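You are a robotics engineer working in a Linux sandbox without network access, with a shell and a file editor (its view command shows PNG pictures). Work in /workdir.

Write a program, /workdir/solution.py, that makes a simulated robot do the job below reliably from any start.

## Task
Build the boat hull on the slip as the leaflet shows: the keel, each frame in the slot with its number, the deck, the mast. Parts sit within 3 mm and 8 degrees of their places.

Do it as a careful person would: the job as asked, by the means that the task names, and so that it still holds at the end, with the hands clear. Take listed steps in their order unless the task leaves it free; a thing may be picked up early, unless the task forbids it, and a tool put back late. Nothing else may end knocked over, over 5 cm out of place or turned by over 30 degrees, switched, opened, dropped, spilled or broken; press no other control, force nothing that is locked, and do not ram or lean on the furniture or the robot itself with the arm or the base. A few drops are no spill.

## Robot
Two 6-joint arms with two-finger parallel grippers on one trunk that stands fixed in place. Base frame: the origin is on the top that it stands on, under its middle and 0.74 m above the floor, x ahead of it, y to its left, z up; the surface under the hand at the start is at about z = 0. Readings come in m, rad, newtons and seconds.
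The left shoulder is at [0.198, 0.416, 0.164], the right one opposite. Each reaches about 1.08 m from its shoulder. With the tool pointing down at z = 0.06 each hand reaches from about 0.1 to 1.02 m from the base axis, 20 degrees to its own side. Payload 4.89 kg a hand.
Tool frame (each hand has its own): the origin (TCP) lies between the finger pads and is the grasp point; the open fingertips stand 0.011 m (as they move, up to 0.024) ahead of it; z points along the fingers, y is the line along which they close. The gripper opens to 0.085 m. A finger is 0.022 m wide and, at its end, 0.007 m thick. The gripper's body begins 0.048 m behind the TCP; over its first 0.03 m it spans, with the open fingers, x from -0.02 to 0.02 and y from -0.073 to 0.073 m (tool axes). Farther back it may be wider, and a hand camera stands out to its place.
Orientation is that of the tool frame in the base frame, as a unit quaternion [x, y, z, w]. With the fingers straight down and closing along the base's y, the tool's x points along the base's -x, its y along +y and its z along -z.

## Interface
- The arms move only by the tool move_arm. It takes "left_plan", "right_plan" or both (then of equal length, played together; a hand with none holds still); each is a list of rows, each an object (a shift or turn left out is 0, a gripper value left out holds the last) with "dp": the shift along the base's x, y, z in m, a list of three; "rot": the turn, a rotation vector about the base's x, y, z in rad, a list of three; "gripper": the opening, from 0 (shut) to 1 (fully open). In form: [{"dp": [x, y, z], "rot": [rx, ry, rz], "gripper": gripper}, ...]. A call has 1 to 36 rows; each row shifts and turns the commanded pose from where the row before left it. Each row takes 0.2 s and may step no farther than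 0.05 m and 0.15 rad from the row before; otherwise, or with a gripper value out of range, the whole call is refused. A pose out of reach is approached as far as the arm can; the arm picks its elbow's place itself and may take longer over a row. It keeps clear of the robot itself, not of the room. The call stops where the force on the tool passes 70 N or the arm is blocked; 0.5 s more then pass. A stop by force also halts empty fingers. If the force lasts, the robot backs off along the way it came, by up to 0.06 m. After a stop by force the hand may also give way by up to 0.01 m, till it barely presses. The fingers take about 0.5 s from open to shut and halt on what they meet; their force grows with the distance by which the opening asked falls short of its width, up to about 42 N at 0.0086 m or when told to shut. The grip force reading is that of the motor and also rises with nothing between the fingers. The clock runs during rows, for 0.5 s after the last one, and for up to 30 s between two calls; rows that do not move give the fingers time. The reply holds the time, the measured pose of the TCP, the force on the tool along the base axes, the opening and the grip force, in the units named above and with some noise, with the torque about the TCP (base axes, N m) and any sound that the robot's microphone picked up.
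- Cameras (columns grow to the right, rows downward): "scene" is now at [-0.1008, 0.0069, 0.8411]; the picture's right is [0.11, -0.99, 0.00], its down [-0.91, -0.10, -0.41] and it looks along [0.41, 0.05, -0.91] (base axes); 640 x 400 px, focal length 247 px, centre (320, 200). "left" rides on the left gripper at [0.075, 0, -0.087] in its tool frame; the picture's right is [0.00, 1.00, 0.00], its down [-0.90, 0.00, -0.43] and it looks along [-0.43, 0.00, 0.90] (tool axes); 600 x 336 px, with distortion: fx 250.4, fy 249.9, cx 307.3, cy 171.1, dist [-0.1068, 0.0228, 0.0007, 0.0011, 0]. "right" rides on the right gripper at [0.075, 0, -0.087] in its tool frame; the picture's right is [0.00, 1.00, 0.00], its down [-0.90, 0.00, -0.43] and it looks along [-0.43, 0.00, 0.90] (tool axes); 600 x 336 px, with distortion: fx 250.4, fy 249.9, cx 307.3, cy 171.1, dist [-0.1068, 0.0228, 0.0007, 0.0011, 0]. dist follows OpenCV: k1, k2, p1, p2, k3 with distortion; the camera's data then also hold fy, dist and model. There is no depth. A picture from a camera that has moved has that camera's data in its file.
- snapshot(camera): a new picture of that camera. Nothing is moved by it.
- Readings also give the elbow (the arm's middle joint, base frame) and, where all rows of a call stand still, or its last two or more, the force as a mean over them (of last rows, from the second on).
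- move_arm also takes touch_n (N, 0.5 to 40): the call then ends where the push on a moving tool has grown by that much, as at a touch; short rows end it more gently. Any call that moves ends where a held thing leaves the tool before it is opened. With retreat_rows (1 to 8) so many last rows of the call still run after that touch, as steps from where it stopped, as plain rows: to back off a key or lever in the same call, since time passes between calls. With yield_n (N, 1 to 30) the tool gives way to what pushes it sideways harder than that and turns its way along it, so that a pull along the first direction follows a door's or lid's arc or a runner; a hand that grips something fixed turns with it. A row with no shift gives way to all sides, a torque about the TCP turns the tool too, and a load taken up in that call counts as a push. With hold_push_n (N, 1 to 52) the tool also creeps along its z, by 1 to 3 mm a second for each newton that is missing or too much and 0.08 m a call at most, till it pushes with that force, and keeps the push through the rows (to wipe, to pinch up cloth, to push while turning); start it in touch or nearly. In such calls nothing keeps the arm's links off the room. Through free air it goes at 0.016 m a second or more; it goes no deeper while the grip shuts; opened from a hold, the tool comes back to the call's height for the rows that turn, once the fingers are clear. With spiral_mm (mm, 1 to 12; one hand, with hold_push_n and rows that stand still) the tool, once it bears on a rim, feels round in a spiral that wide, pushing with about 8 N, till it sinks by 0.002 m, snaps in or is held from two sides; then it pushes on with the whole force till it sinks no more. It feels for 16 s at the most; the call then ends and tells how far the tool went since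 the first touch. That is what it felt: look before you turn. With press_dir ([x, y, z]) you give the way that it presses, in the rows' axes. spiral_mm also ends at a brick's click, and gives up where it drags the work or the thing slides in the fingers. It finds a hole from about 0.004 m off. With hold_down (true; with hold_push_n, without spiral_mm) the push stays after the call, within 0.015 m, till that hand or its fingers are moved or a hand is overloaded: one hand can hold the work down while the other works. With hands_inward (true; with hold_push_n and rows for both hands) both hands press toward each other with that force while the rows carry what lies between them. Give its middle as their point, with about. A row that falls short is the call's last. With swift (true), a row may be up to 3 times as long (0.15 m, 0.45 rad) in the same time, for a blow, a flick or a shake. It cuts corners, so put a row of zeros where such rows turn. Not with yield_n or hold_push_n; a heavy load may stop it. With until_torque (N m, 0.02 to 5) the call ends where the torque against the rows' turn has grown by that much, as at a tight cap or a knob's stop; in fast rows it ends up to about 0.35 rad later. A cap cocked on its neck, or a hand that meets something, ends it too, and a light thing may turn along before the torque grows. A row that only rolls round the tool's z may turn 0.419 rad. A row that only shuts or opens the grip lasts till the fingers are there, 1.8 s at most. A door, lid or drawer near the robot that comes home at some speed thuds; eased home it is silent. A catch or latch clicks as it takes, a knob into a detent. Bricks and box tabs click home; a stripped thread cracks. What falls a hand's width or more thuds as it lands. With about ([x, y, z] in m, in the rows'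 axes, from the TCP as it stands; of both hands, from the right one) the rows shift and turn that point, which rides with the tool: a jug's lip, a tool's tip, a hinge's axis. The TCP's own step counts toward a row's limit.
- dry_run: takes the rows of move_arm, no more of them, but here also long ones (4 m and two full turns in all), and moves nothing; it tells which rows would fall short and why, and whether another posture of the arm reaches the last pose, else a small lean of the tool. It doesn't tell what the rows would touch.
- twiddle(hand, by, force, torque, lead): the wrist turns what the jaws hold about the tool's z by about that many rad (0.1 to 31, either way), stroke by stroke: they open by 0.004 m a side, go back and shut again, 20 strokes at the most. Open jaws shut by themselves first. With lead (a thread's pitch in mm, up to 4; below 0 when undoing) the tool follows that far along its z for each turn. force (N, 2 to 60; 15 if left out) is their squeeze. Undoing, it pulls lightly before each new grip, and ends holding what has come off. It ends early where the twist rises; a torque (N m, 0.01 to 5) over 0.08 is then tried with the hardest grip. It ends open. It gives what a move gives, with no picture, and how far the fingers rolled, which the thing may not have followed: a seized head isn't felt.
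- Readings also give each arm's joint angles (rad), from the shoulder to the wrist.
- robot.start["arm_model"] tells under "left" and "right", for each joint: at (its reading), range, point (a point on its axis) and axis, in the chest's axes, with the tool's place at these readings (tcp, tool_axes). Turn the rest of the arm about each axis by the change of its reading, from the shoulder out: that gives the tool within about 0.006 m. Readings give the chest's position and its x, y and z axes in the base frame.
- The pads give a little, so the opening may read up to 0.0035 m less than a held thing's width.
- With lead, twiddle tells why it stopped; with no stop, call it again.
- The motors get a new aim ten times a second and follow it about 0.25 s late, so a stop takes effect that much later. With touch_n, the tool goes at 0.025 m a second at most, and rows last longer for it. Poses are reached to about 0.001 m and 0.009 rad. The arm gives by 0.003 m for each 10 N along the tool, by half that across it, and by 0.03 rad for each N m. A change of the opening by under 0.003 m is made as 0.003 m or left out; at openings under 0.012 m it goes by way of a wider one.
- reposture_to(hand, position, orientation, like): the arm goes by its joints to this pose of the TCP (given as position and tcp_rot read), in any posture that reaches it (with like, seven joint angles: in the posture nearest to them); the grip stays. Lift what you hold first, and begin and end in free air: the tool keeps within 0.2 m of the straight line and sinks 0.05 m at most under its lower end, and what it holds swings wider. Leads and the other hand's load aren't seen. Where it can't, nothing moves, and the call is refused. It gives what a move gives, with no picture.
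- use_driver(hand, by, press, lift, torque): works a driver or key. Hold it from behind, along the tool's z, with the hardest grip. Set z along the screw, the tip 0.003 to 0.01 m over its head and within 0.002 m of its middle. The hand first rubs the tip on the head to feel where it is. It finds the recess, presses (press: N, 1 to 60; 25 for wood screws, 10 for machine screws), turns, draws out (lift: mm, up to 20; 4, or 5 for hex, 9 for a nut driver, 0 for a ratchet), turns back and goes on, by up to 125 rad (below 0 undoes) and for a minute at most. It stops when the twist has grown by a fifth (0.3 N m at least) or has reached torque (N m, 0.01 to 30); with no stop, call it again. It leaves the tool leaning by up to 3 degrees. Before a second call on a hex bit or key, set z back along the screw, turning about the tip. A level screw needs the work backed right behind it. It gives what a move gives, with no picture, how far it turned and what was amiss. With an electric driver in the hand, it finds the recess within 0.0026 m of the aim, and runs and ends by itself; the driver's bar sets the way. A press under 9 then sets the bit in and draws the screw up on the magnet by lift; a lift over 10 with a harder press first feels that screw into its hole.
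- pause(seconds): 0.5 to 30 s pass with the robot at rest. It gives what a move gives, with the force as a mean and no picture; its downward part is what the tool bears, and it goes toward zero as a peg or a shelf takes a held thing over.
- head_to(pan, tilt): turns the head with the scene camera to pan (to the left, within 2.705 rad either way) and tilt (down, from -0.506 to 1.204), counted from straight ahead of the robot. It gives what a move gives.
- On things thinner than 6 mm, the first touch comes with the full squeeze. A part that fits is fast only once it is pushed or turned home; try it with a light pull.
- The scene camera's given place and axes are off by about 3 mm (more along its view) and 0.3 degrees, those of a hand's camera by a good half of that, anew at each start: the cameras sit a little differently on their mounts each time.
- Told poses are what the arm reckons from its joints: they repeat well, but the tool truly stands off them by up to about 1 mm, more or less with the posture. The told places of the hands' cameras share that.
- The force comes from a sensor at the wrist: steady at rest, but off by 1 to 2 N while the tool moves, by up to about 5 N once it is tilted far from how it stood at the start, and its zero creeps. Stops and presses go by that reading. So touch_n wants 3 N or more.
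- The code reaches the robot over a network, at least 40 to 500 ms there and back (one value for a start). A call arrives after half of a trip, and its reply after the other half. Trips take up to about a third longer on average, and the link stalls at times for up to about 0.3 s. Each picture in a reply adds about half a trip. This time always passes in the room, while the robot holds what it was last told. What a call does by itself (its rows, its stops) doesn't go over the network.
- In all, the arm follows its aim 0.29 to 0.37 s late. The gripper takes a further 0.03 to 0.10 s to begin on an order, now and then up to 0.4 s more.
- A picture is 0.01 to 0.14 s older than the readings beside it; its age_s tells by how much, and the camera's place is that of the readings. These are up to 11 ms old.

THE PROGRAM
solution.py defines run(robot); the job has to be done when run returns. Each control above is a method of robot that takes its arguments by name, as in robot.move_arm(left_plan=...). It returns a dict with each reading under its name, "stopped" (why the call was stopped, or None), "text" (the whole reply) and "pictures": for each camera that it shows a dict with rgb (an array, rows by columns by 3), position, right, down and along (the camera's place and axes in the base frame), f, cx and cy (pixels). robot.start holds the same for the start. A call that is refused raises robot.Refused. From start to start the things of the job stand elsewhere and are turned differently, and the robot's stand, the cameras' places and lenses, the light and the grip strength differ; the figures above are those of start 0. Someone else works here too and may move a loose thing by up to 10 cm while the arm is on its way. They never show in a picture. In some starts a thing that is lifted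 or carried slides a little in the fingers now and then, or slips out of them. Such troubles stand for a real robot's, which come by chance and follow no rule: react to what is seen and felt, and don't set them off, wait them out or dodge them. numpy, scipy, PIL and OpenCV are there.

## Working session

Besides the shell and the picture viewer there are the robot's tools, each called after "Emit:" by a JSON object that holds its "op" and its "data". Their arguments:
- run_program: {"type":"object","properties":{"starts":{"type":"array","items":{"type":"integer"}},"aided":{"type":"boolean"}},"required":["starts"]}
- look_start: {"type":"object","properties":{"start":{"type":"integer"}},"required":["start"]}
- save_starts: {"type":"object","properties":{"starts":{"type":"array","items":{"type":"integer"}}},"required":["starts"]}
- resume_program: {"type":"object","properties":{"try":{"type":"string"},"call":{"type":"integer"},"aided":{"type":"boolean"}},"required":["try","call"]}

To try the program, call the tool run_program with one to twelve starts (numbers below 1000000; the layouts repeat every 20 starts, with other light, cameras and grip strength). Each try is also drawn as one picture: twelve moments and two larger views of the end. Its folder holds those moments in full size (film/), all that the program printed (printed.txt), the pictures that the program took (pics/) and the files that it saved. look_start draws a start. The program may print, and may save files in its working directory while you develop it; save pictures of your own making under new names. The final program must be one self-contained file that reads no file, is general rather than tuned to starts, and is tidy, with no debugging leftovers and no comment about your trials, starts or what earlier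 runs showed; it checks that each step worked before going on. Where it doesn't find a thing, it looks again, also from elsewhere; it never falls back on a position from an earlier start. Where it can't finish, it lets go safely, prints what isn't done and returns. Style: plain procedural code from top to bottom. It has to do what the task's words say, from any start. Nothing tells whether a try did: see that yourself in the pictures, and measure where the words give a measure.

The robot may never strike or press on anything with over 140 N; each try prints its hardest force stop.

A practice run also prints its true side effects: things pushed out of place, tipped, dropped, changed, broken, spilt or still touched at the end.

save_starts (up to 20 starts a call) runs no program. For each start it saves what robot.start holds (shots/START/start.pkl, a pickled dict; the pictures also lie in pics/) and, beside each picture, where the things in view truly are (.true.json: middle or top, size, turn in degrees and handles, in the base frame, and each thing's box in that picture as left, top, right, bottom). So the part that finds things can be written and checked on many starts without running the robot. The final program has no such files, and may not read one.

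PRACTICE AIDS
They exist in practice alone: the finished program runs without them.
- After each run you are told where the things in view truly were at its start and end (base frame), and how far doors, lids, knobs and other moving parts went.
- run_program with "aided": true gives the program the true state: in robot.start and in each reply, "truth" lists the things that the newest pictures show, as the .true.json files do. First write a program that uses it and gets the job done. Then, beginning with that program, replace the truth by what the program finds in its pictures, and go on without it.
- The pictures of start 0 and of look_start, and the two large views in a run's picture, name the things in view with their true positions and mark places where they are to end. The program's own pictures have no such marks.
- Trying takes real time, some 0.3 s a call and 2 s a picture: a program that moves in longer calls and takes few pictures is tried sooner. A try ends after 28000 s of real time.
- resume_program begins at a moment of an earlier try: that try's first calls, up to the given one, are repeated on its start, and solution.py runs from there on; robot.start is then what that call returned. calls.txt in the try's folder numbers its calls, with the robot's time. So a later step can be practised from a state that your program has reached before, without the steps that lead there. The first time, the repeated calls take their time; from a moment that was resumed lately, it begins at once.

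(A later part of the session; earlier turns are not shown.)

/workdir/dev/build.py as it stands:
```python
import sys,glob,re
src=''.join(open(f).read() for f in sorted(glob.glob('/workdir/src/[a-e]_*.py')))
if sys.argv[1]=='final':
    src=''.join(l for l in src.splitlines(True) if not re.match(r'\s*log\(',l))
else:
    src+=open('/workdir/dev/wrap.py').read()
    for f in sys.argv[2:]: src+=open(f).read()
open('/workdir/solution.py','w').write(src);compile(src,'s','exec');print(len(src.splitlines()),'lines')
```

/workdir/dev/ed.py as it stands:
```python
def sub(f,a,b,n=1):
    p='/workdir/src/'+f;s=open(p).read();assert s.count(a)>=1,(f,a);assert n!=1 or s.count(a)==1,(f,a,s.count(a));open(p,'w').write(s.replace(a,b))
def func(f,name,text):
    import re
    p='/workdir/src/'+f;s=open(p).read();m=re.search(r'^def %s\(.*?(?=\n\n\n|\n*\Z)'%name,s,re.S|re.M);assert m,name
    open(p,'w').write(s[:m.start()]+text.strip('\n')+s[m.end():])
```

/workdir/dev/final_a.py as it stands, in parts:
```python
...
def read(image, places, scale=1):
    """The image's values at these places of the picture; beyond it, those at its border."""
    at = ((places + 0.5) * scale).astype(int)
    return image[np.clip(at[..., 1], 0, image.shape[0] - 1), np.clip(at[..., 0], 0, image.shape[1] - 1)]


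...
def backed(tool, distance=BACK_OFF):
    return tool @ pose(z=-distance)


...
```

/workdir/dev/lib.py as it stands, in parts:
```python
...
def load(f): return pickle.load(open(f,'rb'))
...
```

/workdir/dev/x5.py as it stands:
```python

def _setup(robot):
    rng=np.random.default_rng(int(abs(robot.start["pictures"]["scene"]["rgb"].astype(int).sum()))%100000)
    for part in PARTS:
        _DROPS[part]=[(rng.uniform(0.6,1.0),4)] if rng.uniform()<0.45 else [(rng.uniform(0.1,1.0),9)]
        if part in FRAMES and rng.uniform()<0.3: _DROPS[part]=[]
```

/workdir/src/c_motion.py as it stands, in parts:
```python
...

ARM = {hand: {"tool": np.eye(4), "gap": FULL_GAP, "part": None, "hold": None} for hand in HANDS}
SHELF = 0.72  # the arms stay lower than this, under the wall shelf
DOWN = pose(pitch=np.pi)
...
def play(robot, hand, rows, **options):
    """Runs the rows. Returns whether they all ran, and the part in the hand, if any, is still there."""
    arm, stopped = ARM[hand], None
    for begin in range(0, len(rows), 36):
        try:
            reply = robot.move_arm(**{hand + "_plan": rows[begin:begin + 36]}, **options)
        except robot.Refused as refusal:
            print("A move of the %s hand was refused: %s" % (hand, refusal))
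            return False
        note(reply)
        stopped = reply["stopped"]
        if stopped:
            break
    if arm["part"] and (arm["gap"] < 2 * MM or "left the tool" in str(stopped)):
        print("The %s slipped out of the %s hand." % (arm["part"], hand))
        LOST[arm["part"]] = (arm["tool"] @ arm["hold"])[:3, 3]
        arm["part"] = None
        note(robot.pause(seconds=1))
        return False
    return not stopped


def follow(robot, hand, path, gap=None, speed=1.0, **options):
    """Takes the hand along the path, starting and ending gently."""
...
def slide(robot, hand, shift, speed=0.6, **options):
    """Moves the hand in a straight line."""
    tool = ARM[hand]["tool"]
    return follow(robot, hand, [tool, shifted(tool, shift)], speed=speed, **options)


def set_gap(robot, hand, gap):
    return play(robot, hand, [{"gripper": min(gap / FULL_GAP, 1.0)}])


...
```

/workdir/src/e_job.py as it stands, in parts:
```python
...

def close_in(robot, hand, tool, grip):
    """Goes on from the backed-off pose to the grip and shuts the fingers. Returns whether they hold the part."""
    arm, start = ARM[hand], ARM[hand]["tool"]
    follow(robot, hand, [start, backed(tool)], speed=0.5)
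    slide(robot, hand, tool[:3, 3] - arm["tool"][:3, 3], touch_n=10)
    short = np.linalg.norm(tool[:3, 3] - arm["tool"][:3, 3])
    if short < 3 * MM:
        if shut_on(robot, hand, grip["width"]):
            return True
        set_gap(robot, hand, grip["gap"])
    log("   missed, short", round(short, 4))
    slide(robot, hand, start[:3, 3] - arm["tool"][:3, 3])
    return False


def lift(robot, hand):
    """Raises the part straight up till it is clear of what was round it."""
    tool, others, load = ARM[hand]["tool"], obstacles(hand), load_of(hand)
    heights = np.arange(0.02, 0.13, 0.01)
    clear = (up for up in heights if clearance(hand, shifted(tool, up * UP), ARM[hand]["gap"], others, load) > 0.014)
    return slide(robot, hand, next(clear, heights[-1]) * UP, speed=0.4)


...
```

View /tmp/a.png

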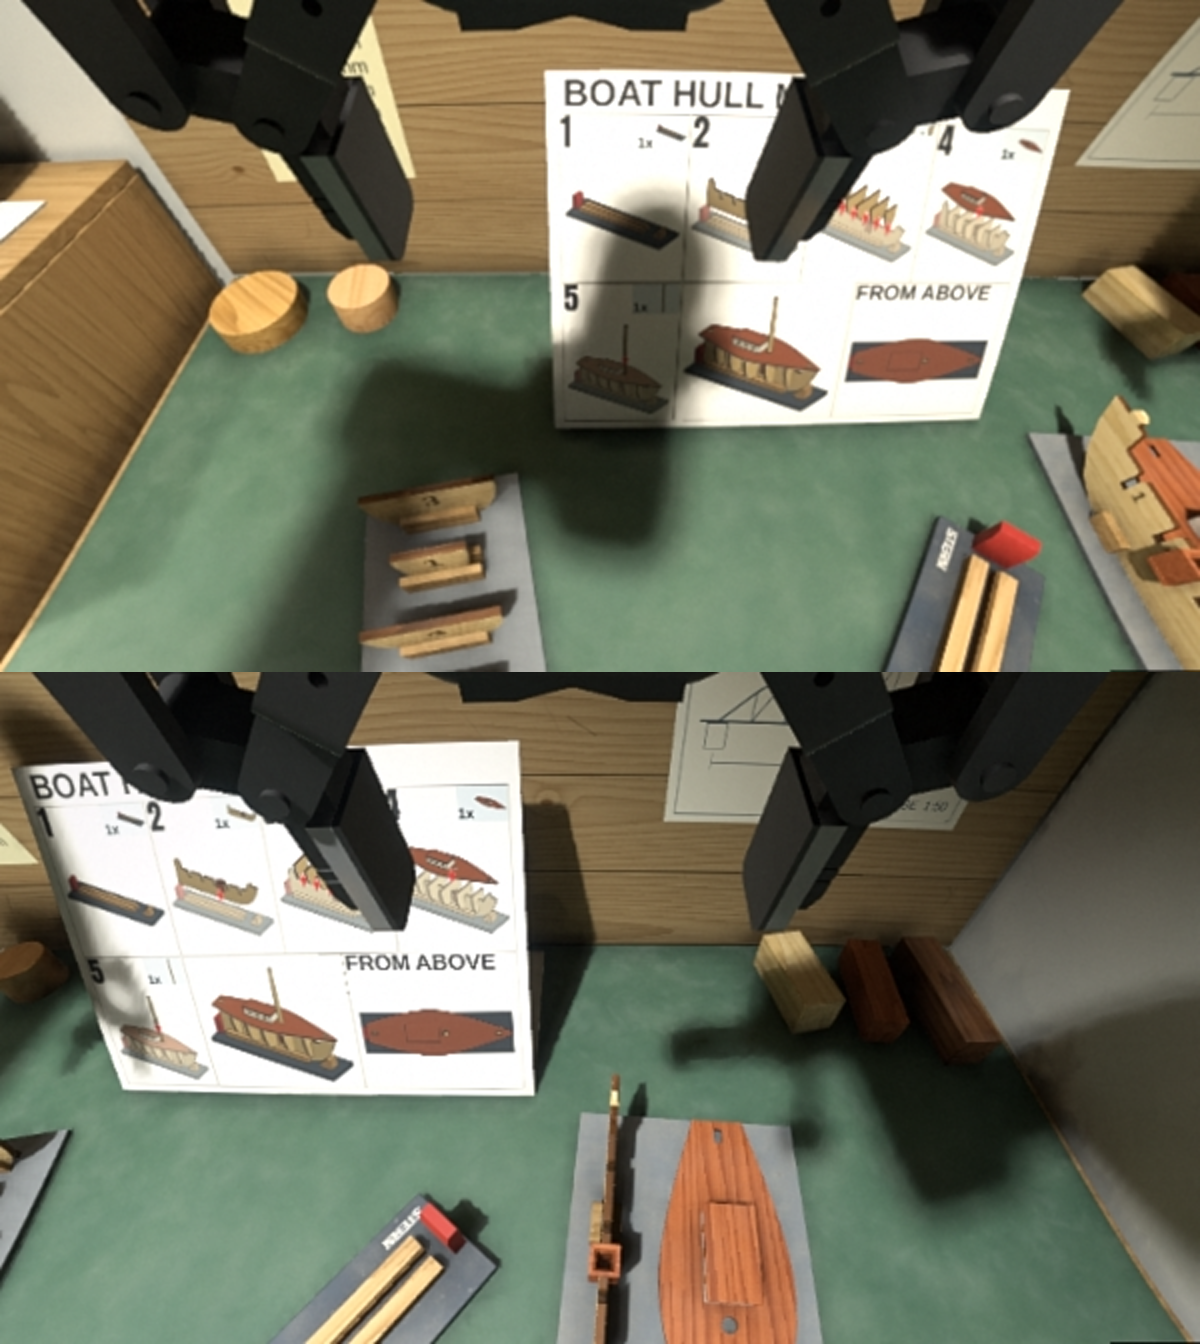

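```bash
cd /workdir; cat > /tmp/e3.py <<'EOF'
exec(open('/workdir/dev/ed.py').read())
import re
p='/workdir/src/e_job.py';s=open(p).read()
s=re.sub(r'def shut_on\(.*?\n\n\n','',s,flags=re.S,count=1);open(p,'w').write(s)
func('e_job.py','close_in','''
def close_in(robot, hand, tool, grip):
    """Goes on from the backed-off pose to the grip and closes the fingers. Returns whether they hold the part.

    On a wide grip they close only as far as their full force needs, so that they do not run on if the part escapes.
    """
    arm, start = ARM[hand], ARM[hand]["tool"]
    follow(robot, hand, [start, backed(tool)], speed=0.5)
    slide(robot, hand, tool[:3, 3] - arm["tool"][:3, 3], touch_n=10)
    short = np.linalg.norm(tool[:3, 3] - arm["tool"][:3, 3])
    if short < 3 * MM:
        closed = max(grip["width"] - 14 * MM, 0)
        arm["empty"] = closed + 2 * MM
        set_gap(robot, hand, closed)
        log("   shut on", arm["gap"], "for", grip["width"])
        if arm["gap"] > arm["empty"] and abs(arm["gap"] - grip["width"]) < 4 * MM:
            return True
        set_gap(robot, hand, grip["gap"])
    log("   missed, short", round(short, 4))
    slide(robot, hand, start[:3, 3] - arm["tool"][:3, 3])
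    return False
''')
sub('c_motion.py','''ARM = {hand: {"tool": np.eye(4), "gap": FULL_GAP, "part": None, "hold": None} for hand in HANDS}
''','''# Each hand's pose and opening, the part in it with its pose in the tool frame, and the opening that means it is gone.
ARM = {hand: {"tool": np.eye(4), "gap": FULL_GAP, "part": None, "hold": None, "empty": 0} for hand in HANDS}
''')
sub('c_motion.py','''(arm["gap"] < 2 * MM or "left''','''(arm["gap"] < arm["empty"] or "left''')
EOF
python3 /tmp/e3.py; cat > /workdir/solution.py <<'EOF'
def run(robot):
    for g in (0.046,0.046,0.074):
        r=robot.move_arm(left_plan=[{"gripper":g/0.085}])
        print(r["stopped"],r["left_finger_gap"],r["left_finger_force"],r["left_wrist_force"])
EOF
```

```text
(no output)
```

Emit:
{"op": "resume_program", "data": {"try": "024_start101", "call": 246, "aided": true}}

```text
start 101: the program ran to its end; ended at 501 s after 3 calls; force stops 0; side effects: none; picture: runs/027_start101/film.png
truly, at the start (base frame, m): building slip middle [0.288, -0.024, 0.025], turned 142.0 degrees; boat keel middle [0.363, -0.233, 0.051], turned -5.0 degrees; bow frame middle [0.398, 0.326, 0.038], turned -78.0 degrees; fore frame middle [0.263, 0.298, 0.038], turned -78.0 degrees; midship frame middle [0.443, 0.336, 0.038], turned -78.0 degrees; aft frame middle [0.353, 0.317, 0.038], turned -78.0 degrees; stern frame middle [0.308, 0.307, 0.038], turned -78.0 degrees; boat deck middle [0.354, -0.326, 0.021], turned 175.0 degrees; boat mast middle [0.225, -0.368, 0.099], turned -95.0 degrees; leaflet middle [0.628, 0.038, 0.133], turned -90.0 degrees; pear bowl blank middle [0.68, 0.465, 0.021], turned -171.0 degrees; oak bowl blank middle [0.665, 0.585, 0.017], turned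 -126.0 degrees; frame rack board middle [0.353, 0.317, 0.016], turned -78.0 degrees; keel and deck board middle [0.357, -0.299, 0.017], turned -95.0 degrees
truly, at the end (base frame, m): building slip middle [0.288, -0.024, 0.025], turned 142.0 degrees; boat keel middle [0.284, -0.021, 0.055], turned 142.0 degrees; bow frame middle [0.222, 0.028, 0.058], turned -128.0 degrees; fore frame middle [0.257, 0.001, 0.058], turned -128.0 degrees; midship frame middle [0.292, -0.026, 0.058], turned -128.0 degrees; aft frame middle [0.443, 0.239, 0.003], turned -141.0 degrees; stern frame middle [0.309, 0.309, 0.038], turned -77.0 degrees; boat deck middle [0.354, -0.326, 0.021], turned 175.0 degrees; boat mast middle [0.225, -0.368, 0.099], turned -95.0 degrees; frame rack board middle [0.353, 0.32, 0.016], turned -77.0 degrees; leaflet middle [0.628, 0.038, 0.133], turned -90.0 degrees; keel and deck board middle [0.357, -0.299, 0.017], turned -95.0 degrees; pear bowl blank middle [0.68, 0.465, 0.021], turned -171.0 degrees; lime spindle blank middle [0.663, -0.45, 0.023], turned -169.0 degrees; oak bowl blank middle [0.665, 0.585, 0.017], turned -126.0 degrees; cherry spindle blank middle [0.655, -0.535, 0.018], turned 174.0 degrees
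None 0.0468 18.1 [0.4, -6.5, 17.2]
None 0.0468 18.4 [0.6, -6.1, 16.9]
None 0.074 0.0 [-0.7, -0.3, -0.7]
```

```bash
cd /workdir; python3 dev/build.py dev dev/x5.py
```

```text
1924 lines
```

Emit:
{"op": "run_program", "data": {"starts": [40,43,46,49,52,55], "aided": true}}

```text
start 40: the program ran to its end; ended at 1259 s after 611 calls; force stops 0; side effects: none; picture: runs/028_start40/film.png
truly, at the start (base frame, m): building slip middle [0.254, 0.055, 0.025], turned 21.0 degrees; boat keel middle [0.311, -0.144, 0.051], turned -8.0 degrees; bow frame middle [0.35, 0.434, 0.038], turned -91.0 degrees; fore frame middle [0.212, 0.436, 0.038], turned -91.0 degrees; midship frame middle [0.396, 0.434, 0.038], turned -91.0 degrees; aft frame middle [0.304, 0.435, 0.038], turned -91.0 degrees; stern frame middle [0.258, 0.436, 0.038], turned -91.0 degrees; boat deck middle [0.296, -0.236, 0.021], turned 172.0 degrees; boat mast middle [0.166, -0.272, 0.099], turned -98.0 degrees; leaflet middle [0.566, 0.163, 0.133], turned -95.0 degrees; frame rack board middle [0.304, 0.435, 0.016], turned -91.0 degrees; keel and deck board middle [0.301, -0.21, 0.017], turned -98.0 degrees; pear bowl blank middle [0.63, 0.565, 0.021], turned -171.0 degrees; oak bowl blank middle [0.615, 0.685, 0.017], turned -126.0 degrees
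truly, at the end (base frame, m): building slip middle [0.254, 0.055, 0.025], turned 21.0 degrees; boat keel middle [0.26, 0.057, 0.055], turned 20.0 degrees; bow frame middle [0.334, 0.084, 0.058], turned 110.0 degrees; fore frame middle [0.293, 0.069, 0.058], turned -70.0 degrees; midship frame middle [0.252, 0.054, 0.058], turned -70.0 degrees; aft frame middle [0.21, 0.038, 0.058], turned 110.0 degrees; stern frame middle [0.169, 0.023, 0.058], turned -69.0 degrees; boat deck middle [0.26, 0.057, 0.101], turned 20.0 degrees; boat mast middle [0.274, 0.063, 0.135], turned 3.0 degrees; frame rack board middle [0.305, 0.435, 0.016], turned -91.0 degrees; leaflet middle [0.566, 0.163, 0.133], turned -95.0 degrees; keel and deck board middle [0.301, -0.21, 0.017], turned -98.0 degrees; lime spindle blank middle [0.613, -0.35, 0.023], turned -169.0 degrees; cherry spindle blank middle [0.605, -0.435, 0.018], turned 174.0 degrees; walnut spindle blank middle [0.59, -0.51, 0.021], turned -178.0 degrees; pear bowl blank middle [0.63, 0.565, 0.021], turned -171.0 degrees
The keel slipped out of the right hand.
The frame 1 slipped out of the left hand.
The frame 3 slipped out of the left hand.
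The frame 4 slipped out of the left hand.
The deck slipped out of the right hand.
The mast slipped out of the right hand.
The hull is built.

start 43: the program ran to its end; ended at 1045 s after 568 calls; force stops 0; side effects: none; picture: runs/028_start43/film.png
truly, at the start (base frame, m): building slip middle [0.318, -0.011, 0.025], turned 18.0 degrees; boat keel middle [0.344, -0.224, 0.051], turned 5.0 degrees; bow frame middle [0.382, 0.244, 0.038], turned -91.0 degrees; fore frame middle [0.244, 0.247, 0.038], turned -91.0 degrees; midship frame middle [0.428, 0.243, 0.038], turned -91.0 degrees; aft frame middle [0.336, 0.245, 0.038], turned -91.0 degrees; stern frame middle [0.29, 0.246, 0.038], turned -91.0 degrees; boat deck middle [0.41, -0.378, 0.021], turned -31.0 degrees; boat mast middle [0.231, -0.381, 0.099], turned -85.0 degrees; leaflet middle [0.633, 0.11, 0.133], turned -91.0 degrees; pear bowl blank middle [0.68, 0.465, 0.021], turned -171.0 degrees; oak bowl blank middle [0.665, 0.585, 0.017], turned -126.0 degrees; keel and deck board middle [0.349, -0.29, 0.017], turned -85.0 degrees; frame rack board middle [0.336, 0.245, 0.016], turned -91.0 degrees
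truly, at the end (base frame, m): building slip middle [0.318, -0.011, 0.025], turned 18.0 degrees; boat keel middle [0.322, -0.01, 0.055], turned 18.0 degrees; bow frame middle [0.398, 0.015, 0.058], turned -72.0 degrees; fore frame middle [0.356, 0.001, 0.058], turned -72.0 degrees; midship frame middle [0.314, -0.013, 0.058], turned -72.0 degrees; aft frame middle [0.272, -0.026, 0.058], turned -72.0 degrees; stern frame middle [0.23, -0.04, 0.058], turned -72.0 degrees; boat deck middle [0.322, -0.01, 0.101], turned 18.0 degrees; boat mast middle [0.335, -0.006, 0.135], turned 49.0 degrees; keel and deck board middle [0.36, -0.285, 0.017], turned -84.0 degrees; frame rack board middle [0.333, 0.245, 0.016], turned -91.0 degrees; lime spindle blank middle [0.663, -0.45, 0.023], turned -169.0 degrees; leaflet middle [0.633, 0.11, 0.133], turned -91.0 degrees; pear bowl blank middle [0.68, 0.465, 0.021], turned -171.0 degrees; cherry spindle blank middle [0.655, -0.535, 0.018], turned 174.0 degrees
The keel slipped out of the right hand.
The frame 1 slipped out of the left hand.
The frame 2 slipped out of the left hand.
The frame 3 slipped out of the left hand.
The frame 4 slipped out of the left hand.
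The deck slipped out of the right hand.
The hull is built.

start 46: the program ran to its end; ended at 1194 s after 550 calls; force stops 0; side effects: none; picture: runs/028_start46/film.png
truly, at the start (base frame, m): building slip middle [0.319, 0.002, 0.025], turned 153.0 degrees; boat keel middle [0.337, -0.213, 0.051], turned -2.0 degrees; bow frame middle [0.397, 0.307, 0.038], turned -85.0 degrees; fore frame middle [0.259, 0.295, 0.038], turned -85.0 degrees; midship frame middle [0.443, 0.311, 0.038], turned -85.0 degrees; aft frame middle [0.351, 0.303, 0.038], turned -85.0 degrees; stern frame middle [0.305, 0.299, 0.038], turned -85.0 degrees; boat deck middle [0.394, -0.338, 0.021], turned 1.0 degrees; boat mast middle [0.205, -0.355, 0.099], turned -92.0 degrees; leaflet middle [0.635, -0.024, 0.133], turned -89.0 degrees; pear bowl blank middle [0.68, 0.465, 0.021], turned -171.0 degrees; oak bowl blank middle [0.665, 0.585, 0.017], turned -126.0 degrees; frame rack board middle [0.351, 0.303, 0.016], turned -85.0 degrees; keel and deck board middle [0.334, -0.279, 0.017], turned -92.0 degrees; lime spindle blank middle [0.663, -0.45, 0.023], turned -169.0 degrees
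truly, at the end (base frame, m): building slip middle [0.319, 0.002, 0.025], turned 153.0 degrees; boat keel middle [0.314, 0.004, 0.055], turned 153.0 degrees; bow frame middle [0.244, 0.04, 0.058], turned -117.0 degrees; fore frame middle [0.283, 0.02, 0.058], turned 63.0 degrees; midship frame middle [0.323, 0.0, 0.058], turned -117.0 degrees; aft frame middle [0.362, -0.02, 0.058], turned -117.0 degrees; stern frame middle [0.401, -0.041, 0.058], turned -117.0 degrees; boat deck middle [0.315, 0.004, 0.101], turned 153.0 degrees; boat mast middle [0.303, 0.009, 0.135], turned -93.0 degrees; frame rack board middle [0.349, 0.303, 0.016], turned -85.0 degrees; keel and deck board middle [0.334, -0.279, 0.017], turned -92.0 degrees; lime spindle blank middle [0.663, -0.45, 0.023], turned -169.0 degrees; pear bowl blank middle [0.68, 0.465, 0.021], turned -171.0 degrees; cherry spindle blank middle [0.655, -0.535, 0.018], turned 174.0 degrees
The keel slipped out of the right hand.
The frame 2 slipped out of the left hand.
The frame 3 slipped out of the left hand.
The frame 5 slipped out of the left hand.
The deck slipped out of the right hand.
The mast slipped out of the right hand.
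The hull is built.

start 49: the program ran to its end; ended at 1579 s after 749 calls; force stops 0; side effects: none; picture: runs/028_start49/film.png
truly, at the start (base frame, m): building slip middle [0.307, 0.079, 0.025], turned 134.0 degrees; boat keel middle [0.366, -0.199, 0.051], turned -9.0 degrees; bow frame middle [0.406, 0.36, 0.038], turned -106.0 degrees; fore frame middle [0.274, 0.399, 0.038], turned -106.0 degrees; midship frame middle [0.45, 0.347, 0.038], turned -106.0 degrees; aft frame middle [0.362, 0.373, 0.038], turned -106.0 degrees; stern frame middle [0.318, 0.386, 0.038], turned -106.0 degrees; boat deck middle [0.349, -0.29, 0.021], turned 171.0 degrees; boat mast middle [0.218, -0.323, 0.099], turned -99.0 degrees; leaflet middle [0.63, 0.06, 0.133], turned -90.0 degrees; frame rack board middle [0.362, 0.373, 0.016], turned -106.0 degrees; pear bowl blank middle [0.68, 0.515, 0.021], turned -171.0 degrees; oak bowl blank middle [0.665, 0.635, 0.017], turned -126.0 degrees
truly, at the end (base frame, m): building slip middle [0.307, 0.079, 0.025], turned 134.0 degrees; boat keel middle [0.304, 0.082, 0.055], turned 134.0 degrees; bow frame middle [0.249, 0.139, 0.058], turned -136.0 degrees; fore frame middle [0.28, 0.107, 0.058], turned 44.0 degrees; midship frame middle [0.31, 0.076, 0.058], turned -136.0 degrees; aft frame middle [0.341, 0.044, 0.058], turned -136.0 degrees; stern frame middle [0.371, 0.013, 0.058], turned -136.0 degrees; boat deck middle [0.304, 0.082, 0.101], turned 134.0 degrees; boat mast middle [0.294, 0.09, 0.135], turned 168.0 degrees; frame rack board middle [0.359, 0.374, 0.016], turned -107.0 degrees; keel and deck board middle [0.355, -0.265, 0.017], turned -99.0 degrees; lime spindle blank middle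 [0.663, -0.4, 0.023], turned -169.0 degrees; cherry spindle blank middle [0.655, -0.485, 0.018], turned 174.0 degrees; walnut spindle blank middle [0.64, -0.56, 0.021], turned -178.0 degrees; pear bowl blank middle [0.68, 0.515, 0.021], turned -171.0 degrees; leaflet middle [0.63, 0.06, 0.133], turned -90.0 degrees
The keel slipped out of the right hand.
The keel slipped out of the left hand.
The keel slipped out of the right hand.
The frame 2 slipped out of the left hand.
The frame 3 slipped out of the left hand.
The frame 4 slipped out of the left hand.
The frame 4 slipped out of the left hand.
The frame 4 slipped out of the left hand.
The deck slipped out of the right hand.
The mast slipped out of the right hand.
The hull is built.

start 52: the program ran to its end; ended at 809 s after 405 calls; force stops 0; side effects: none; picture: runs/028_start52/film.png
truly, at the start (base frame, m): building slip middle [0.341, 0.064, 0.025], turned -121.0 degrees; boat keel middle [0.348, -0.164, 0.051], turned 2.0 degrees; bow frame middle [0.4, 0.374, 0.038], turned -77.0 degrees; fore frame middle [0.266, 0.343, 0.038], turned -77.0 degrees; midship frame middle [0.445, 0.385, 0.038], turned -77.0 degrees; aft frame middle [0.355, 0.364, 0.038], turned -77.0 degrees; stern frame middle [0.31, 0.353, 0.038], turned -77.0 degrees; boat deck middle [0.349, -0.257, 0.021], turned -178.0 degrees; boat mast middle [0.226, -0.314, 0.099], turned -88.0 degrees; leaflet middle [0.632, 0.081, 0.133], turned -88.0 degrees; oak bowl blank middle [0.665, 0.635, 0.017], turned -126.0 degrees; pear bowl blank middle [0.68, 0.515, 0.021], turned -171.0 degrees; keel and deck board middle [0.349, -0.23, 0.017], turned -88.0 degrees; frame rack board middle [0.355, 0.364, 0.016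], turned -77.0 degrees; leaflet middle [0.569, 0.985, 0.303], turned -90.0 degrees
truly, at the end (base frame, m): building slip middle [0.341, 0.064, 0.025], turned -121.0 degrees; boat keel middle [0.338, 0.059, 0.055], turned -120.0 degrees; bow frame middle [0.298, -0.009, 0.058], turned 150.0 degrees; fore frame middle [0.32, 0.029, 0.058], turned 149.0 degrees; midship frame middle [0.343, 0.067, 0.058], turned 150.0 degrees; aft frame middle [0.365, 0.105, 0.058], turned 150.0 degrees; stern frame middle [0.387, 0.142, 0.058], turned 150.0 degrees; boat deck middle [0.339, 0.059, 0.101], turned -120.0 degrees; boat mast middle [0.332, 0.048, 0.135], turned -26.0 degrees; frame rack board middle [0.354, 0.364, 0.016], turned -77.0 degrees; keel and deck board middle [0.349, -0.231, 0.017], turned -88.0 degrees; lime spindle blank middle [0.663, -0.4, 0.023], turned -169.0 degrees; cherry spindle blank middle [0.655, -0.485, 0.018], turned 174.0 degrees; leaflet middle [0.632, 0.081, 0.133], turned -88.0 degrees; walnut spindle blank middle [0.64, -0.56, 0.021], turned -178.0 degrees; pear bowl blank middle [0.68, 0.515, 0.021], turned -171.0 degrees
The keel slipped out of the left hand.
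The deck slipped out of the right hand.
The mast slipped out of the right hand.
The hull is built.

start 55: the program ran to its end; ended at 1418 s after 672 calls; force stops 0; side effects: none; picture: runs/028_start55/film.png
truly, at the start (base frame, m): building slip middle [0.348, 0.027, 0.025], turned -176.0 degrees; boat keel middle [0.338, -0.326, 0.051], turned 2.0 degrees; bow frame middle [0.386, 0.195, 0.038], turned -86.0 degrees; fore frame middle [0.249, 0.185, 0.038], turned -86.0 degrees; midship frame middle [0.432, 0.199, 0.038], turned -86.0 degrees; aft frame middle [0.34, 0.192, 0.038], turned -86.0 degrees; stern frame middle [0.295, 0.189, 0.038], turned -86.0 degrees; boat deck middle [0.387, -0.455, 0.021], turned -167.0 degrees; leaflet middle [0.643, -0.087, 0.133], turned -90.0 degrees; pear bowl blank middle [0.68, 0.365, 0.021], turned -171.0 degrees; frame rack board middle [0.34, 0.192, 0.016], turned -86.0 degrees; oak bowl blank middle [0.665, 0.485, 0.017], turned -126.0 degrees; keel and deck board middle [0.339, -0.392, 0.017], turned -88.0 degrees
truly, at the end (base frame, m): building slip middle [0.348, 0.027, 0.025], turned -176.0 degrees; boat keel middle [0.342, 0.027, 0.055], turned -176.0 degrees; bow frame middle [0.264, 0.022, 0.058], turned -86.0 degrees; fore frame middle [0.308, 0.025, 0.058], turned -86.0 degrees; midship frame middle [0.351, 0.028, 0.058], turned -87.0 degrees; aft frame middle [0.395, 0.03, 0.058], turned -86.0 degrees; stern frame middle [0.439, 0.034, 0.058], turned -86.0 degrees; boat deck middle [0.342, 0.027, 0.101], turned -176.0 degrees; boat mast middle [0.329, 0.026, 0.135], turned 60.0 degrees; keel and deck board middle [0.338, -0.392, 0.017], turned -88.0 degrees;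 frame rack board middle [0.336, 0.192, 0.016], turned -86.0 degrees; pear bowl blank middle [0.68, 0.365, 0.021], turned -171.0 degrees; leaflet middle [0.644, -0.086, 0.133], turned -90.0 degrees; lime spindle blank middle [0.663, -0.55, 0.023], turned -169.0 degrees; oak bowl blank middle [0.665, 0.485, 0.017], turned -126.0 degrees
The keel slipped out of the right hand.
The frame 1 slipped out of the left hand.
The frame 2 slipped out of the left hand.
The frame 5 slipped out of the left hand.
The deck slipped out of the right hand.
The mast slipped out of the right hand.
The hull is built.
```

```bash
cd /workdir; grep -h "seat error mast" runs/0{15,18,19,20,21,28}_*/log.txt | awk '{$1=$2=$3="";print}' | grep -v "[0-9][0-9][0-9]\.\|[0-9][0-9]\.[0-9]" | cut -c1-100 | head -50; python3 - <<'EOF'
import json,glob
f=sorted(glob.glob('/workdir/shots/*/pics/*scene.true.json'))[0]
d=json.load(open(f))
d=d if isinstance(d,list) else d.get('things',d)
for t in d:
    if 'mast' in str(t) or 'slip' in str(t): print(t)
EOF
```

```text
   seat error mast [ 0.7 -0.8 0.4] [0.5 0.2 0. ] proud 0.4
   seat error mast [-0.2 0. 0.2] [ 0. -0.1 -0. ] proud 0.2
   seat error mast [0.4 0.1 0.5] [-0.2 0. -0. ] proud 0.5
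   seat error mast [-0.3 -0.2 0.6] [ 0. -0. -0.] proud 0.6
   seat error mast [-0.4 0.9 0.2] [-0.3 -0.1 -0. ] proud 0.3
   seat error mast [ 0.4 -0. 0.7] [-0.1 0.1 -0. ] proud 0.7
   seat error mast [-0.7 1.5 0.1] [-0.7 -0.3 0. ] proud 0.1
   seat error mast [0.9 0.3 0.1] [-0.1 0.5 -0. ] proud 0.2
   seat error mast [ 0.2 -0.6 0.3] [0.2 0.2 0. ] proud 0.4
   seat error mast [-0.2 0.9 0.5] [-0.5 0.2 0. ] proud 0.6
   seat error mast [ 0.1 -1.2 -0. ] [0.2 0.4 0. ] proud 0.0
   seat error mast [-1.6 -1.1 0.1] [ 1.1 -0.6 0. ] proud 0.2
   seat error mast [-0.6 0.1 -0. ] [-0.2 0.2 -0. ] proud -0.0
   seat error mast [0.5 0.5 0.5] [-0.3 0.2 -0. ] proud 0.5
   seat error mast [-0.1 -1.8 0.5] [ 0.8 -0.1 -0. ] proud 0.6
   seat error mast [1.5 0.6 0.3] [-0.5 0.8 -0. ] proud 0.4
   seat error mast [0.1 0.3 0.4] [-0.2 -0.2 -0. ] proud 0.4
   seat error mast [0.1 0.9 0.2] [-0.3 0.1 0. ] proud 0.3
   seat error mast [0.7 1. 0.3] [-0.5 0.2 -0. ] proud 0.4
   seat error mast [0.7 0.2 0.4] [-0. 0. 0.] proud 0.4
   seat error mast [-1.9 2.4 0.3] [-1.4 -1.2 -0. ] proud 0.5
   seat error mast [1. 0.2 0.5] [-0. 0.4 -0. ] proud 0.6
   seat error mast [-0.2 0.4 0.3] [-0.3 0.1 -0. ] proud 0.3
   seat error mast [2.3 0.9 0.1] [-0.3 1.2 0. ] proud 0.2
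   seat error mast [ 0.2 -1.8 0.2] [1.1 0.3 0. ] proud 0.2
   seat error mast [0. 0.2 0.3] [ 0.1 -0. 0. ] proud 0.3
   seat error mast [-0.1 1.5 0.7] [-1. -0.2 -0. ] proud 0.8
   seat error mast [ 0.5 -0.1 0.4] [-0.2 0.3 -0. ] proud 0.4
   seat error mast [0.5 0.8 0.3] [-0.3 0.3 0. ] proud 0.3
{'name': 'building slip', 'centre': [0.254, 0.055, 0.025], 'size': [0.31, 0.09, 0.05], 'yaw': 21.0, 'tilt': 0, 'foot_top_z': [0.0, 0.05], 'box': [298, 164, 341, 246]}
{'name': 'boat mast', 'centre': [0.165, -0.272, 0.099], 'size': [0.01, 0.01, 0.182], 'yaw': -98.0, 'tilt': 0, 'foot_top_z': [0.008, 0.19], 'box': [410, 216, 432, 235]}
```

```bash
cd /workdir; cat > dev/t9.py <<'EOF'
import glob,pickle,numpy as np,sys
R=[]
for d in sorted(sum([glob.glob('/workdir/runs/%s_*'%n) for n in sys.argv[1:]],[])):
    fs=sorted(glob.glob(d+'/v*.pkl'))
    if not fs: continue
    T=pickle.load(open(fs[-1],'rb'))['truth']
    if 'mast' not in T or abs(T['mast']['centre'][2]-0.135)>0.003: continue
    def rel(a,b,x):
        y=np.radians(T[b]['yaw']);d=1000*(np.subtract(T[a]['centre'],T[b]['centre']))[:2]
        return np.array([d@[np.cos(y),np.sin(y)]-x,d@[-np.sin(y),np.cos(y)]])
    r=[rel('mast','keel',13),rel('mast','deck',13),rel('mast','slip',19),rel('keel','slip',6)]
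    R.append(r);print(d[-11:],*[np.round(x,1) for x in r],T['mast']['tilt'])
R=np.array(R);print('mean',R.mean(0).round(1).tolist());print('sd',R.std(0).round(1).tolist());print('max',np.linalg.norm(R,axis=2).max(0))
EOF
python3 dev/t9.py 015 018 019 020 021 028; ls runs/024_start107/film | head -20
```

```text
/015_start0 [-0.4 -0.6] [ 0.6 -0.9] [-0.  -0.8] [ 0.3 -0.3] 0
015_start10 [-1.  -0.5] [ 0.  -0.6] [-1.9 -0.1] [-0.9  0.4] 0
/015_start5 [-0.2 -0.3] [ 0.6 -0.9] [ 0.2 -0.4] [ 0.4 -0.1] 0
/015_start7 [ 0.3 -0. ] [ 0.3 -0. ] [ 0.4 -0.7] [ 0.1 -0.5] 0
/015_start8 [ 0.6 -0. ] [0.  0.8] [0.4 0.5] [-0.2  0.5] 0
/015_start9 [-0.3  0.2] [ 0.4 -0.5] [-1.3 -0.4] [-1.  -0.6] 0
018_start21 [-0.2 -0.1] [0.6 0.5] [-1.2 -0. ] [-1.   0.1] 0
018_start22 [-0.  1.] [1.  1.2] [-0.9  0.8] [-0.9 -0.2] 0
018_start23 [-0.7 -0.9] [ 0.6 -0.2] [-1.3 -0.5] [-0.6  0.4] 0
018_start24 [0.  0.3] [0.  0.1] [-0.1  0.3] [-0.2 -0. ] 0
018_start26 [ 0.9 -0.8] [-0.  -1.2] [ 0.2 -0.3] [-0.6  0.5] 0
018_start31 [ 2.8 -0.4] [ 2.5 -1.4] [ 3.1 -0.6] [ 0.3 -0.2] 2
018_start32 [-0.5  0.5] [-0.5  0.5] [-0.6  0.5] [-0.2  0. ] 0
018_start33 [-0.8  0.5] [0.1 0.7] [-1.7  0.6] [-0.9  0.1] 0
018_start38 [-0.1 -1.9] [-0.1 -1.9] [-1.  -2.1] [-0.9 -0.2] 1
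018_start39 [1.3 1. ] [1.3 1. ] [1.3 1.7] [0.  0.7] 1
019_start27 [-0.4  1. ] [0.6 0.7] [-0.3  0.5] [ 0.1 -0.5] 0
019_start28 [ 0.6 -0. ] [0.  0.8] [0.4 0.5] [-0.2  0.5] 0
020_start25 [0.4 0.5] [0.4 0.5] [-1.3  0.8] [-1.8  0.4] 0
021_start29 [-0.3  0.2] [0.4 0.9] [-0.6  0.3] [-0.3  0.1] 0
021_start30 [-1.7  1.6] [-1.7  1.6] [-2.6  2. ] [-0.9  0.4] 2
021_start35 [0.  0.1] [1.  0.3] [ 0.  -0.3] [-0.  -0.4] 0
021_start36 [ 0.  -0.3] [ 0.  -0.3] [-0.1 -0.3] [-0.2  0. ] 0
028_start40 [2.2 0.8] [2.2 0.8] [2.5 0.3] [ 0.3 -0.3] 2
028_start43 [ 0.6 -0.2] [ 0.6 -0.2] [-1.3 -0.5] [-1.9 -0.3] 0
028_start46 [-0.9  0.5] [-0.  1.] [-1.6  1. ] [-0.6  0.5] 0
028_start49 [-0.3  1.6] [-0.3  1.6] [-2.1  1.7] [-1.8  0.1] 1
028_start52 [-0.5  0.3] [ 0.  -0.6] [-0.6  0.5] [-0.2  0. ] 0
028_start55 [0.  0.1] [0.  0.1] [ 0.  -0.3] [-0.  -0.4] 0
mean [[0.1, 0.2], [0.4, 0.2], [-0.4, 0.2], [-0.5, 0.0]]
sd [[0.9, 0.7], [0.8, 0.9], [1.2, 0.8], [0.6, 0.4]]
max [2.83853118 2.81953595 3.31780042 1.90816228]
00_0s.png
01_49s.png
02_78s.png
03_125s.png
04_158s.png
05_188s.png
06_267s.png
07_322s.png
08_381s.png
09_448s.png
10_562s.png
11_637s.png
```

```bash
cd /workdir; for r in 018_start31 021_start30 028_start40 018_start38 018_start39 028_start49 018_start32 028_start55; do echo "--- $r"; grep "take mast" runs/$r/log.txt | tail -1 | cut -c1-140; grep -v " try \|candidate\| dry " runs/$r/log.txt | tail -9 | grep -v "let go\|END" | sed 's/  */ /g; s/stopped in row.*commanded pose now li//' | cut -c1-150; done
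```

```text
--- 018_start31
 392.9 #252 p84 take mast right cost 0.52 [ 0.227 -0.378  0.173] [-0.39 -0.03 -0.92]
 426.9 #273 p90 held mast ('off(0.7 -0.5 0.5 tilt 1/2) rel(-0.6 1.9 0.7)', 'slid', [1.1, 0.1, 0.1])
 426.9 #273 p90 line up [1.1 0.9 0.4] [ 0.21 -0.46 0. ]
 429.7 #276 p92 held mast ('off(0.2 -0.7 0.4 tilt 1/2) rel(-0.9 1.9 0.4)', 'slid', [0.3, 0.1, 0.0])
 429.7 #276 p92 line up [0.3 0.6 0.1] [ 0.21 -0.54 0. ]
 434.6 #277 p92 STOP stopped in row 5 (right hand): the force on the tool changed by as much as was asked; the commanded pose now l [[0.8, 1.8, 1.6]]
 434.6 #277 p92 lowered to 0.6 firm False
 437.5 #281 p94 seat error mast [-1.6 -1.1 0.1] [ 1.1 -0.6 0. ] proud 0.2
--- 021_start30
1581.4 #722 p178 take mast right cost 1.76 [ 0.433 -0.176  0.033] [-0.35  0.36 -0.87]
1637.4 #744 p181 == mast attempt 5 hand left lost []
1646.0 #752 p184 held mast ('off(-0.1 -0.5 -0.6 tilt 0/1) rel(-0.3 0.8 -0.7)', 'slid', [0.8, -0.1, 0.0])
1646.0 #752 p184 line up [-1.8 0.1 19.8] [-0.16 -0.5 0. ]
1650.1 #755 p186 held mast ('off(-0.2 -0.7 -0.6 tilt 1/1) rel(-0.3 0.7 -0.9)', 'slid', [0.4, 0.1, 0.0])
1650.1 #755 p186 line up [ 0.1 0.2 -0.3] [-0.19 -0.75 0. ]
1655.7 #756 p186 lowered to -1.0 firm False
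1659.0 #760 p188 seat error mast [-1.9 2.4 0.3] [-1.4 -1.2 -0. ] proud 0.5
--- 028_start40
1201.4 #577 p140 take mast right cost 0.0 [ 0.177 -0.264  0.17 ] [-0.08 -0.06 -1.  ]
1233.1 #593 p144 held mast ('off(-0.6 -0.0 3.9 tilt 1/1) rel(-1.5 0.4 3.9)', 'slid', [-0.1, -0.2, 0.0])
1233.1 #593 p144 line up [ 2.5 0.8 20.4] [ 0.13 -0.75 0. ]
1237.4 #596 p146 held mast ('off(0.2 -0.9 3.6 tilt 1/1) rel(-0.6 -0.3 3.6)', 'slid', [-0.2, -0.1, -0.0])
1237.4 #596 p146 line up [0.5 0.2 0.1] [ 0.06 -0.99 0. ]
1243.1 #597 p146 STOP stopped in row 5 (right hand): the force on the tool changed by as much as was asked; the commanded pose now l [[0.7, 0.1, 0.4]]
1243.1 #597 p146 lowered to 3.5 firm False
1246.3 #601 p148 seat error mast [2.3 0.9 0.1] [-0.3 1.2 0. ] proud 0.2
--- 018_start38
 385.4 #245 p80 take mast right cost 0.0 [ 0.227 -0.369  0.167] [-0.  0. -1.]
 406.2 #255 p81 == mast attempt 1 hand right lost []
 416.2 #263 p84 held mast ('off(-0.8 -0.0 -0.1 tilt 1/1) rel(0.1 0.0 -0.3)', 'slid', [0.9, 0.1, -0.1])
 416.2 #263 p84 line up [ 1.5 2.5 20.2] [ 0.72 -0.81 0. ]
 420.1 #266 p86 held mast ('off(-0.4 -0.2 -0.0 tilt 0/0) rel(0.5 -0.3 -0.3)', 'slid', [0.3, 0.0, 0.0])
 420.1 #266 p86 line up [-0.5 -0.2 -0.8] [ 0.15 -0.08 0. ]
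 425.5 #267 p86 lowered to -0.8 firm False
 428.5 #271 p88 seat error mast [-0.1 -1.8 0.5] [ 0.8 -0.1 -0. ] proud 0.6
--- 018_start39
 447.3 #291 p88 take mast right cost 0.0 [ 0.239 -0.36   0.167] [ 0. -0. -1.]
 466.7 #301 p89 == mast attempt 1 hand right lost []
 473.9 #309 p92 held mast ('off(0.5 0.3 0.4 tilt 1/0) rel(0.4 -0.4 0.0)', 'slid', [1.0, 0.1, 0.1])
 473.9 #309 p92 line up [ 0.3 1.5 19.5] [ 0.45 -0.73 0. ]
 477.2 #312 p94 held mast ('off(-0.6 0.4 -0.4 tilt 1/0) rel(-0.7 -0.3 -0.8)', 'slid', [0.2, 0.0, 0.0])
 477.2 #312 p94 line up [ 0.4 0.2 -0.3] [ 0.46 -0.73 0. ]
 482.3 #313 p94 lowered to -0.7 firm False
 485.5 #317 p96 seat error mast [1.5 0.6 0.3] [-0.5 0.8 -0. ] proud 0.4
--- 028_start49
1527.4 #715 p189 take mast right cost 0.94 [ 0.401 -0.142  0.025] [-0.46 -0.53 -0.72]
1557.9 #731 p193 held mast ('off(-0.2 -0.4 2.5 tilt 1/1) rel(0.3 -0.0 2.6)', 'slid', [-0.9, 0.5, 0.2])
1557.9 #731 p193 line up [ 0.1 0.1 20.1] [ 0.25 -0.41 0. ]
1561.2 #734 p195 held mast ('off(-0.3 0.1 2.3 tilt 1/1) rel(0.2 0.4 2.4)', 'slid', [0.3, 0.2, 0.1])
1561.2 #734 p195 line up [-0.1 0. -0.1] [ 0.4 -0.47 0. ]
1566.3 #735 p195 STOP stopped in row 5 (right hand): the force on the tool changed by as much as was asked; the commanded pose now l [[-4.7, -1.0, 3.7
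1566.3 #735 p195 lowered to 1.5 firm False
1569.2 #739 p197 seat error mast [-0.1 1.5 0.7] [-1. -0.2 -0. ] proud 0.8
--- 018_start32
 766.6 #368 p110 take mast right cost 0.0 [ 0.225 -0.315  0.167] [-0. -0. -1.]
 789.5 #378 p111 == mast attempt 1 hand right lost []
 798.6 #386 p114 held mast ('off(-0.5 0.2 1.0 tilt 1/1) rel(-0.1 0.4 0.9)', 'slid', [1.2, 0.2, -0.0])
 798.6 #386 p114 line up [ 0.8 2.4 19.4] [ 0.68 -0.71 0. ]
 803.1 #389 p116 held mast ('off(-0.8 -0.2 0.7 tilt 1/1) rel(-0.2 0.2 0.6)', 'slid', [0.7, 0.0, 0.0])
 803.1 #389 p116 line up [ 0. -0.6 0.1] [ 0.49 -0.78 0. ]
 809.1 #390 p116 lowered to 0.3 firm False
 812.9 #394 p118 seat error mast [-0.6 0.1 -0. ] [-0.2 0.2 -0. ] proud -0.0
--- 028_start55
1363.2 #638 p173 take mast right cost 0.52 [ 0.213 -0.473  0.175] [-0.14 -0.33 -0.93]
1395.7 #654 p177 held mast ('off(-0.9 0.3 2.4 tilt 0/0) rel(-1.1 0.6 2.5)', 'slid', [-0.2, 0.2, 0.1])
1395.7 #654 p177 line up [ 0.6 0.5 20. ] [-0.19 -0.26 0. ]
1399.4 #657 p179 held mast ('off(-0.5 -0.2 2.3 tilt 0/0) rel(-0.8 -0.2 2.4)', 'slid', [-0.3, 0.1, 0.0])
1399.4 #657 p179 line up [ 0.2 0.3 -0.1] [-0.18 -0.2 0. ]
1405.0 #658 p179 STOP stopped in row 5 (right hand): the force on the tool changed by as much as was asked; the commanded pose now l [[0.2, -0.6, -0.5
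1405.0 #658 p179 lowered to 2.2 firm False
1408.0 #662 p181 seat error mast [0.5 0.8 0.3] [-0.3 0.3 0. ] proud 0.3
```

```bash
cd /workdir; tail -22 runs/018_start31/log.txt | sed 's/  */ /g' | cut -c1-200; cat dev/v2.py; cat dev/b1.py | head -30
```

```text
 423.6 #270 p88 try 0.88 [0.76, 104.0] hull 0.87 merit 13.4 off(0.8 0.2 -7.3 tilt 2/2) rel(-0.3 2.4 -7.0)
 423.6 #270 p88 try 0.75 [0.79, 93.0] hull 0.87 merit 11.7 off(0.7 -0.9 -4.6 tilt 2/2) rel(-0.1 1.5 -4.4)
 423.6 #270 p88 held mast ('off(1.3 0.1 0.4 tilt 1/2) rel(-0.0 2.0 0.7)', 'slid', [2.0, 0.1, 0.2])
 423.6 #270 p88 line up [ 1.9 -0.3 20.4] [-0.87 -1.09 0. ]
 426.9 #273 p90 try 1 [0.76, 84.0] hull 0.88 merit 12.2 off(0.7 -0.5 0.5 tilt 1/2) rel(-0.6 1.9 0.7)
 426.9 #273 p90 try 0.88 [0.73, 96.0] hull 0.87 merit 10.9 off(0.4 -0.8 -7.1 tilt 2/2) rel(-0.5 1.6 -6.9)
 426.9 #273 p90 try 0.75 [0.76, 85.0] hull 0.88 merit 9.2 off(0.2 -1.0 -1.8 tilt 1/2) rel(-0.7 1.7 -1.7)
 426.9 #273 p90 held mast ('off(0.7 -0.5 0.5 tilt 1/2) rel(-0.6 1.9 0.7)', 'slid', [1.1, 0.1, 0.1])
 426.9 #273 p90 line up [1.1 0.9 0.4] [ 0.21 -0.46 0. ]
 429.7 #276 p92 try 1 [0.76, 84.0] hull 0.88 merit 12.5 off(0.2 -0.7 0.4 tilt 1/2) rel(-0.9 1.9 0.4)
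 429.7 #276 p92 try 0.88 [0.74, 94.0] hull 0.88 merit 11.2 off(0.5 -1.6 -7.0 tilt 1/2) rel(-0.4 0.9 -6.9)
 429.7 #276 p92 try 0.75 [0.77, 85.0] hull 0.88 merit 9.8 off(0.6 -1.9 -0.8 tilt 1/2) rel(-0.2 0.7 -0.7)
 429.7 #276 p92 held mast ('off(0.2 -0.7 0.4 tilt 1/2) rel(-0.9 1.9 0.4)', 'slid', [0.3, 0.1, 0.0])
 429.7 #276 p92 line up [0.3 0.6 0.1] [ 0.21 -0.54 0. ]
 434.6 #277 p92 STOP stopped in row 5 (right hand): the force on the tool changed by as much as was asked; the commanded pose now l [[0.8, 1.8, 1.6]]
 434.6 #277 p92 lowered to 0.6 firm False
 437.5 #281 p94 try 1 [0.75, 89.0] hull 0.89 merit 12.4 off(-1.0 0.9 0.3 tilt 1/2) rel(-0.9 3.3 0.4)
 437.5 #281 p94 try 0.8 [0.66, 109.0] hull 0.89 merit 7.6 off(-0.4 -0.6 24.2 tilt 2/2) rel(-0.2 1.6 24.2)
 437.5 #281 p94 try 0.75 [0.74, 90.0] hull 0.89 merit 9.3 off(-0.9 1.6 1.6 tilt 2/2) rel(-0.9 3.8 1.6)
 437.5 #281 p94 let go {'frame 1': [0.0, 0.0], 'mast': [0.75, 89.0], 'frame 2': [0.0, 0.0], 'frame 4': [0.0, 0.0], 'frame 3': [0.0, 0.0], 'deck': [0.96, 438.0], 'slip': [0.52, 65.0], 'frame 5': [0.11,
 437.5 #281 p94 seat error mast [-1.6 -1.1 0.1] [ 1.1 -0.6 0. ] proud 0.2
 446.6 #285 p94 END cpu 116
# run:pic[:overlay name] ... -> /tmp/a.png
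__name__='x';exec(open('/workdir/dev/b1.py').read())
ims=[]
for a in sys.argv[1:]:
    p=a.split(':');v=restore('/workdir/runs/'+p[0],int(p[1]));w=known_world()
    ims.append(overlay(v,w,[n for n in p[2:] if n in w],1) if p[2:] and p[2] in w else gam(v['rgb']))
cv2.imwrite('/tmp/a.png',grid(ims,2))
# benchmark of measure_held on a run's pictures
exec(open('/workdir/dev/lib.py').read())
def log(*a): pass
def off(*a): return ""
import re
np.set_printoptions(precision=1,suppress=True,linewidth=200)
def restore(run,n):
    d=load(f'{run}/v{n:03d}.pkl')
    for a,b in((ARM,'ARM'),(WHERE,'WHERE'),(ROOM,'ROOM'),(MOUNT,'MOUNT'),(RIDES,'RIDES'),(LOST,'LOST')): a.clear();a.update(d[b])
    v=develop(d['pic'],d['camera'],{h:(a['tool'],a['gap']) for h,a in ARM.items()});v['truth']=d['truth'];return v
def offs(name,w,T): return (middle_of(name,w)[:3,3]-T[name]['centre'])*1000
if __name__=='__main__':
  run=sys.argv[1];ps=[int(x) for x in sys.argv[2:]]
  for n in ps:
    views=[restore(run,n-1),restore(run,n)];T=views[1]['truth']
    hand=[h for h in HANDS if ARM[h]['part']][0];arm=ARM[hand];name=arm['part'];hold=arm['hold']
    for k in range(3):
        t0=time.time()
        arm['hold']=twist(RANDOM.normal(size=6)*IN_HAND*0.7*(k>0))@hold
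        w,q=fit(views,known_world(),[([name],arm['tool'],IN_HAND)]+hull_bodies(),(14,6))
        b=SEAT[name][0]
        print(n,name,'q %.2f/%d base %.2f/%d'%(*q[name],*q[b]),offs(name,w,T),offs(b,w,T),'%.1fs'%(time.time()-t0))
```

```bash
cd /workdir; python3 dev/v2.py 018_start31:93:mast:deck 018_start31:94:mast:deck 028_start40:147:mast:deck 028_start40:148:mast:deck 2>&1 | tail -2; python3 - <<'EOF'
import pickle,numpy as np
d=pickle.load(open('/workdir/runs/018_start31/v094.pkl','rb'))
for k in('mast','deck','keel','slip'): print(k,d['truth'][k]['centre'],d['truth'][k]['yaw'],d['WHERE'][k][:3,3].round(4),np.degrees(np.arctan2(d['WHERE'][k][1,0],d['WHERE'][k][0,0])).round(1))
EOF
```

```text
mast [0.315, -0.003, 0.135] -32.0 [0.3152 0.     0.0449] 50.0
deck [0.311, 0.012, 0.101] -70.0 [0.311  0.0106 0.0884] -69.7
keel [0.31, 0.012, 0.055] -70.0 [0.3109 0.0112 0.0124] -69.5
slip [0.308, 0.018, 0.025] -70.0 [3.087e-01 1.760e-02 1.000e-04] -69.6
```

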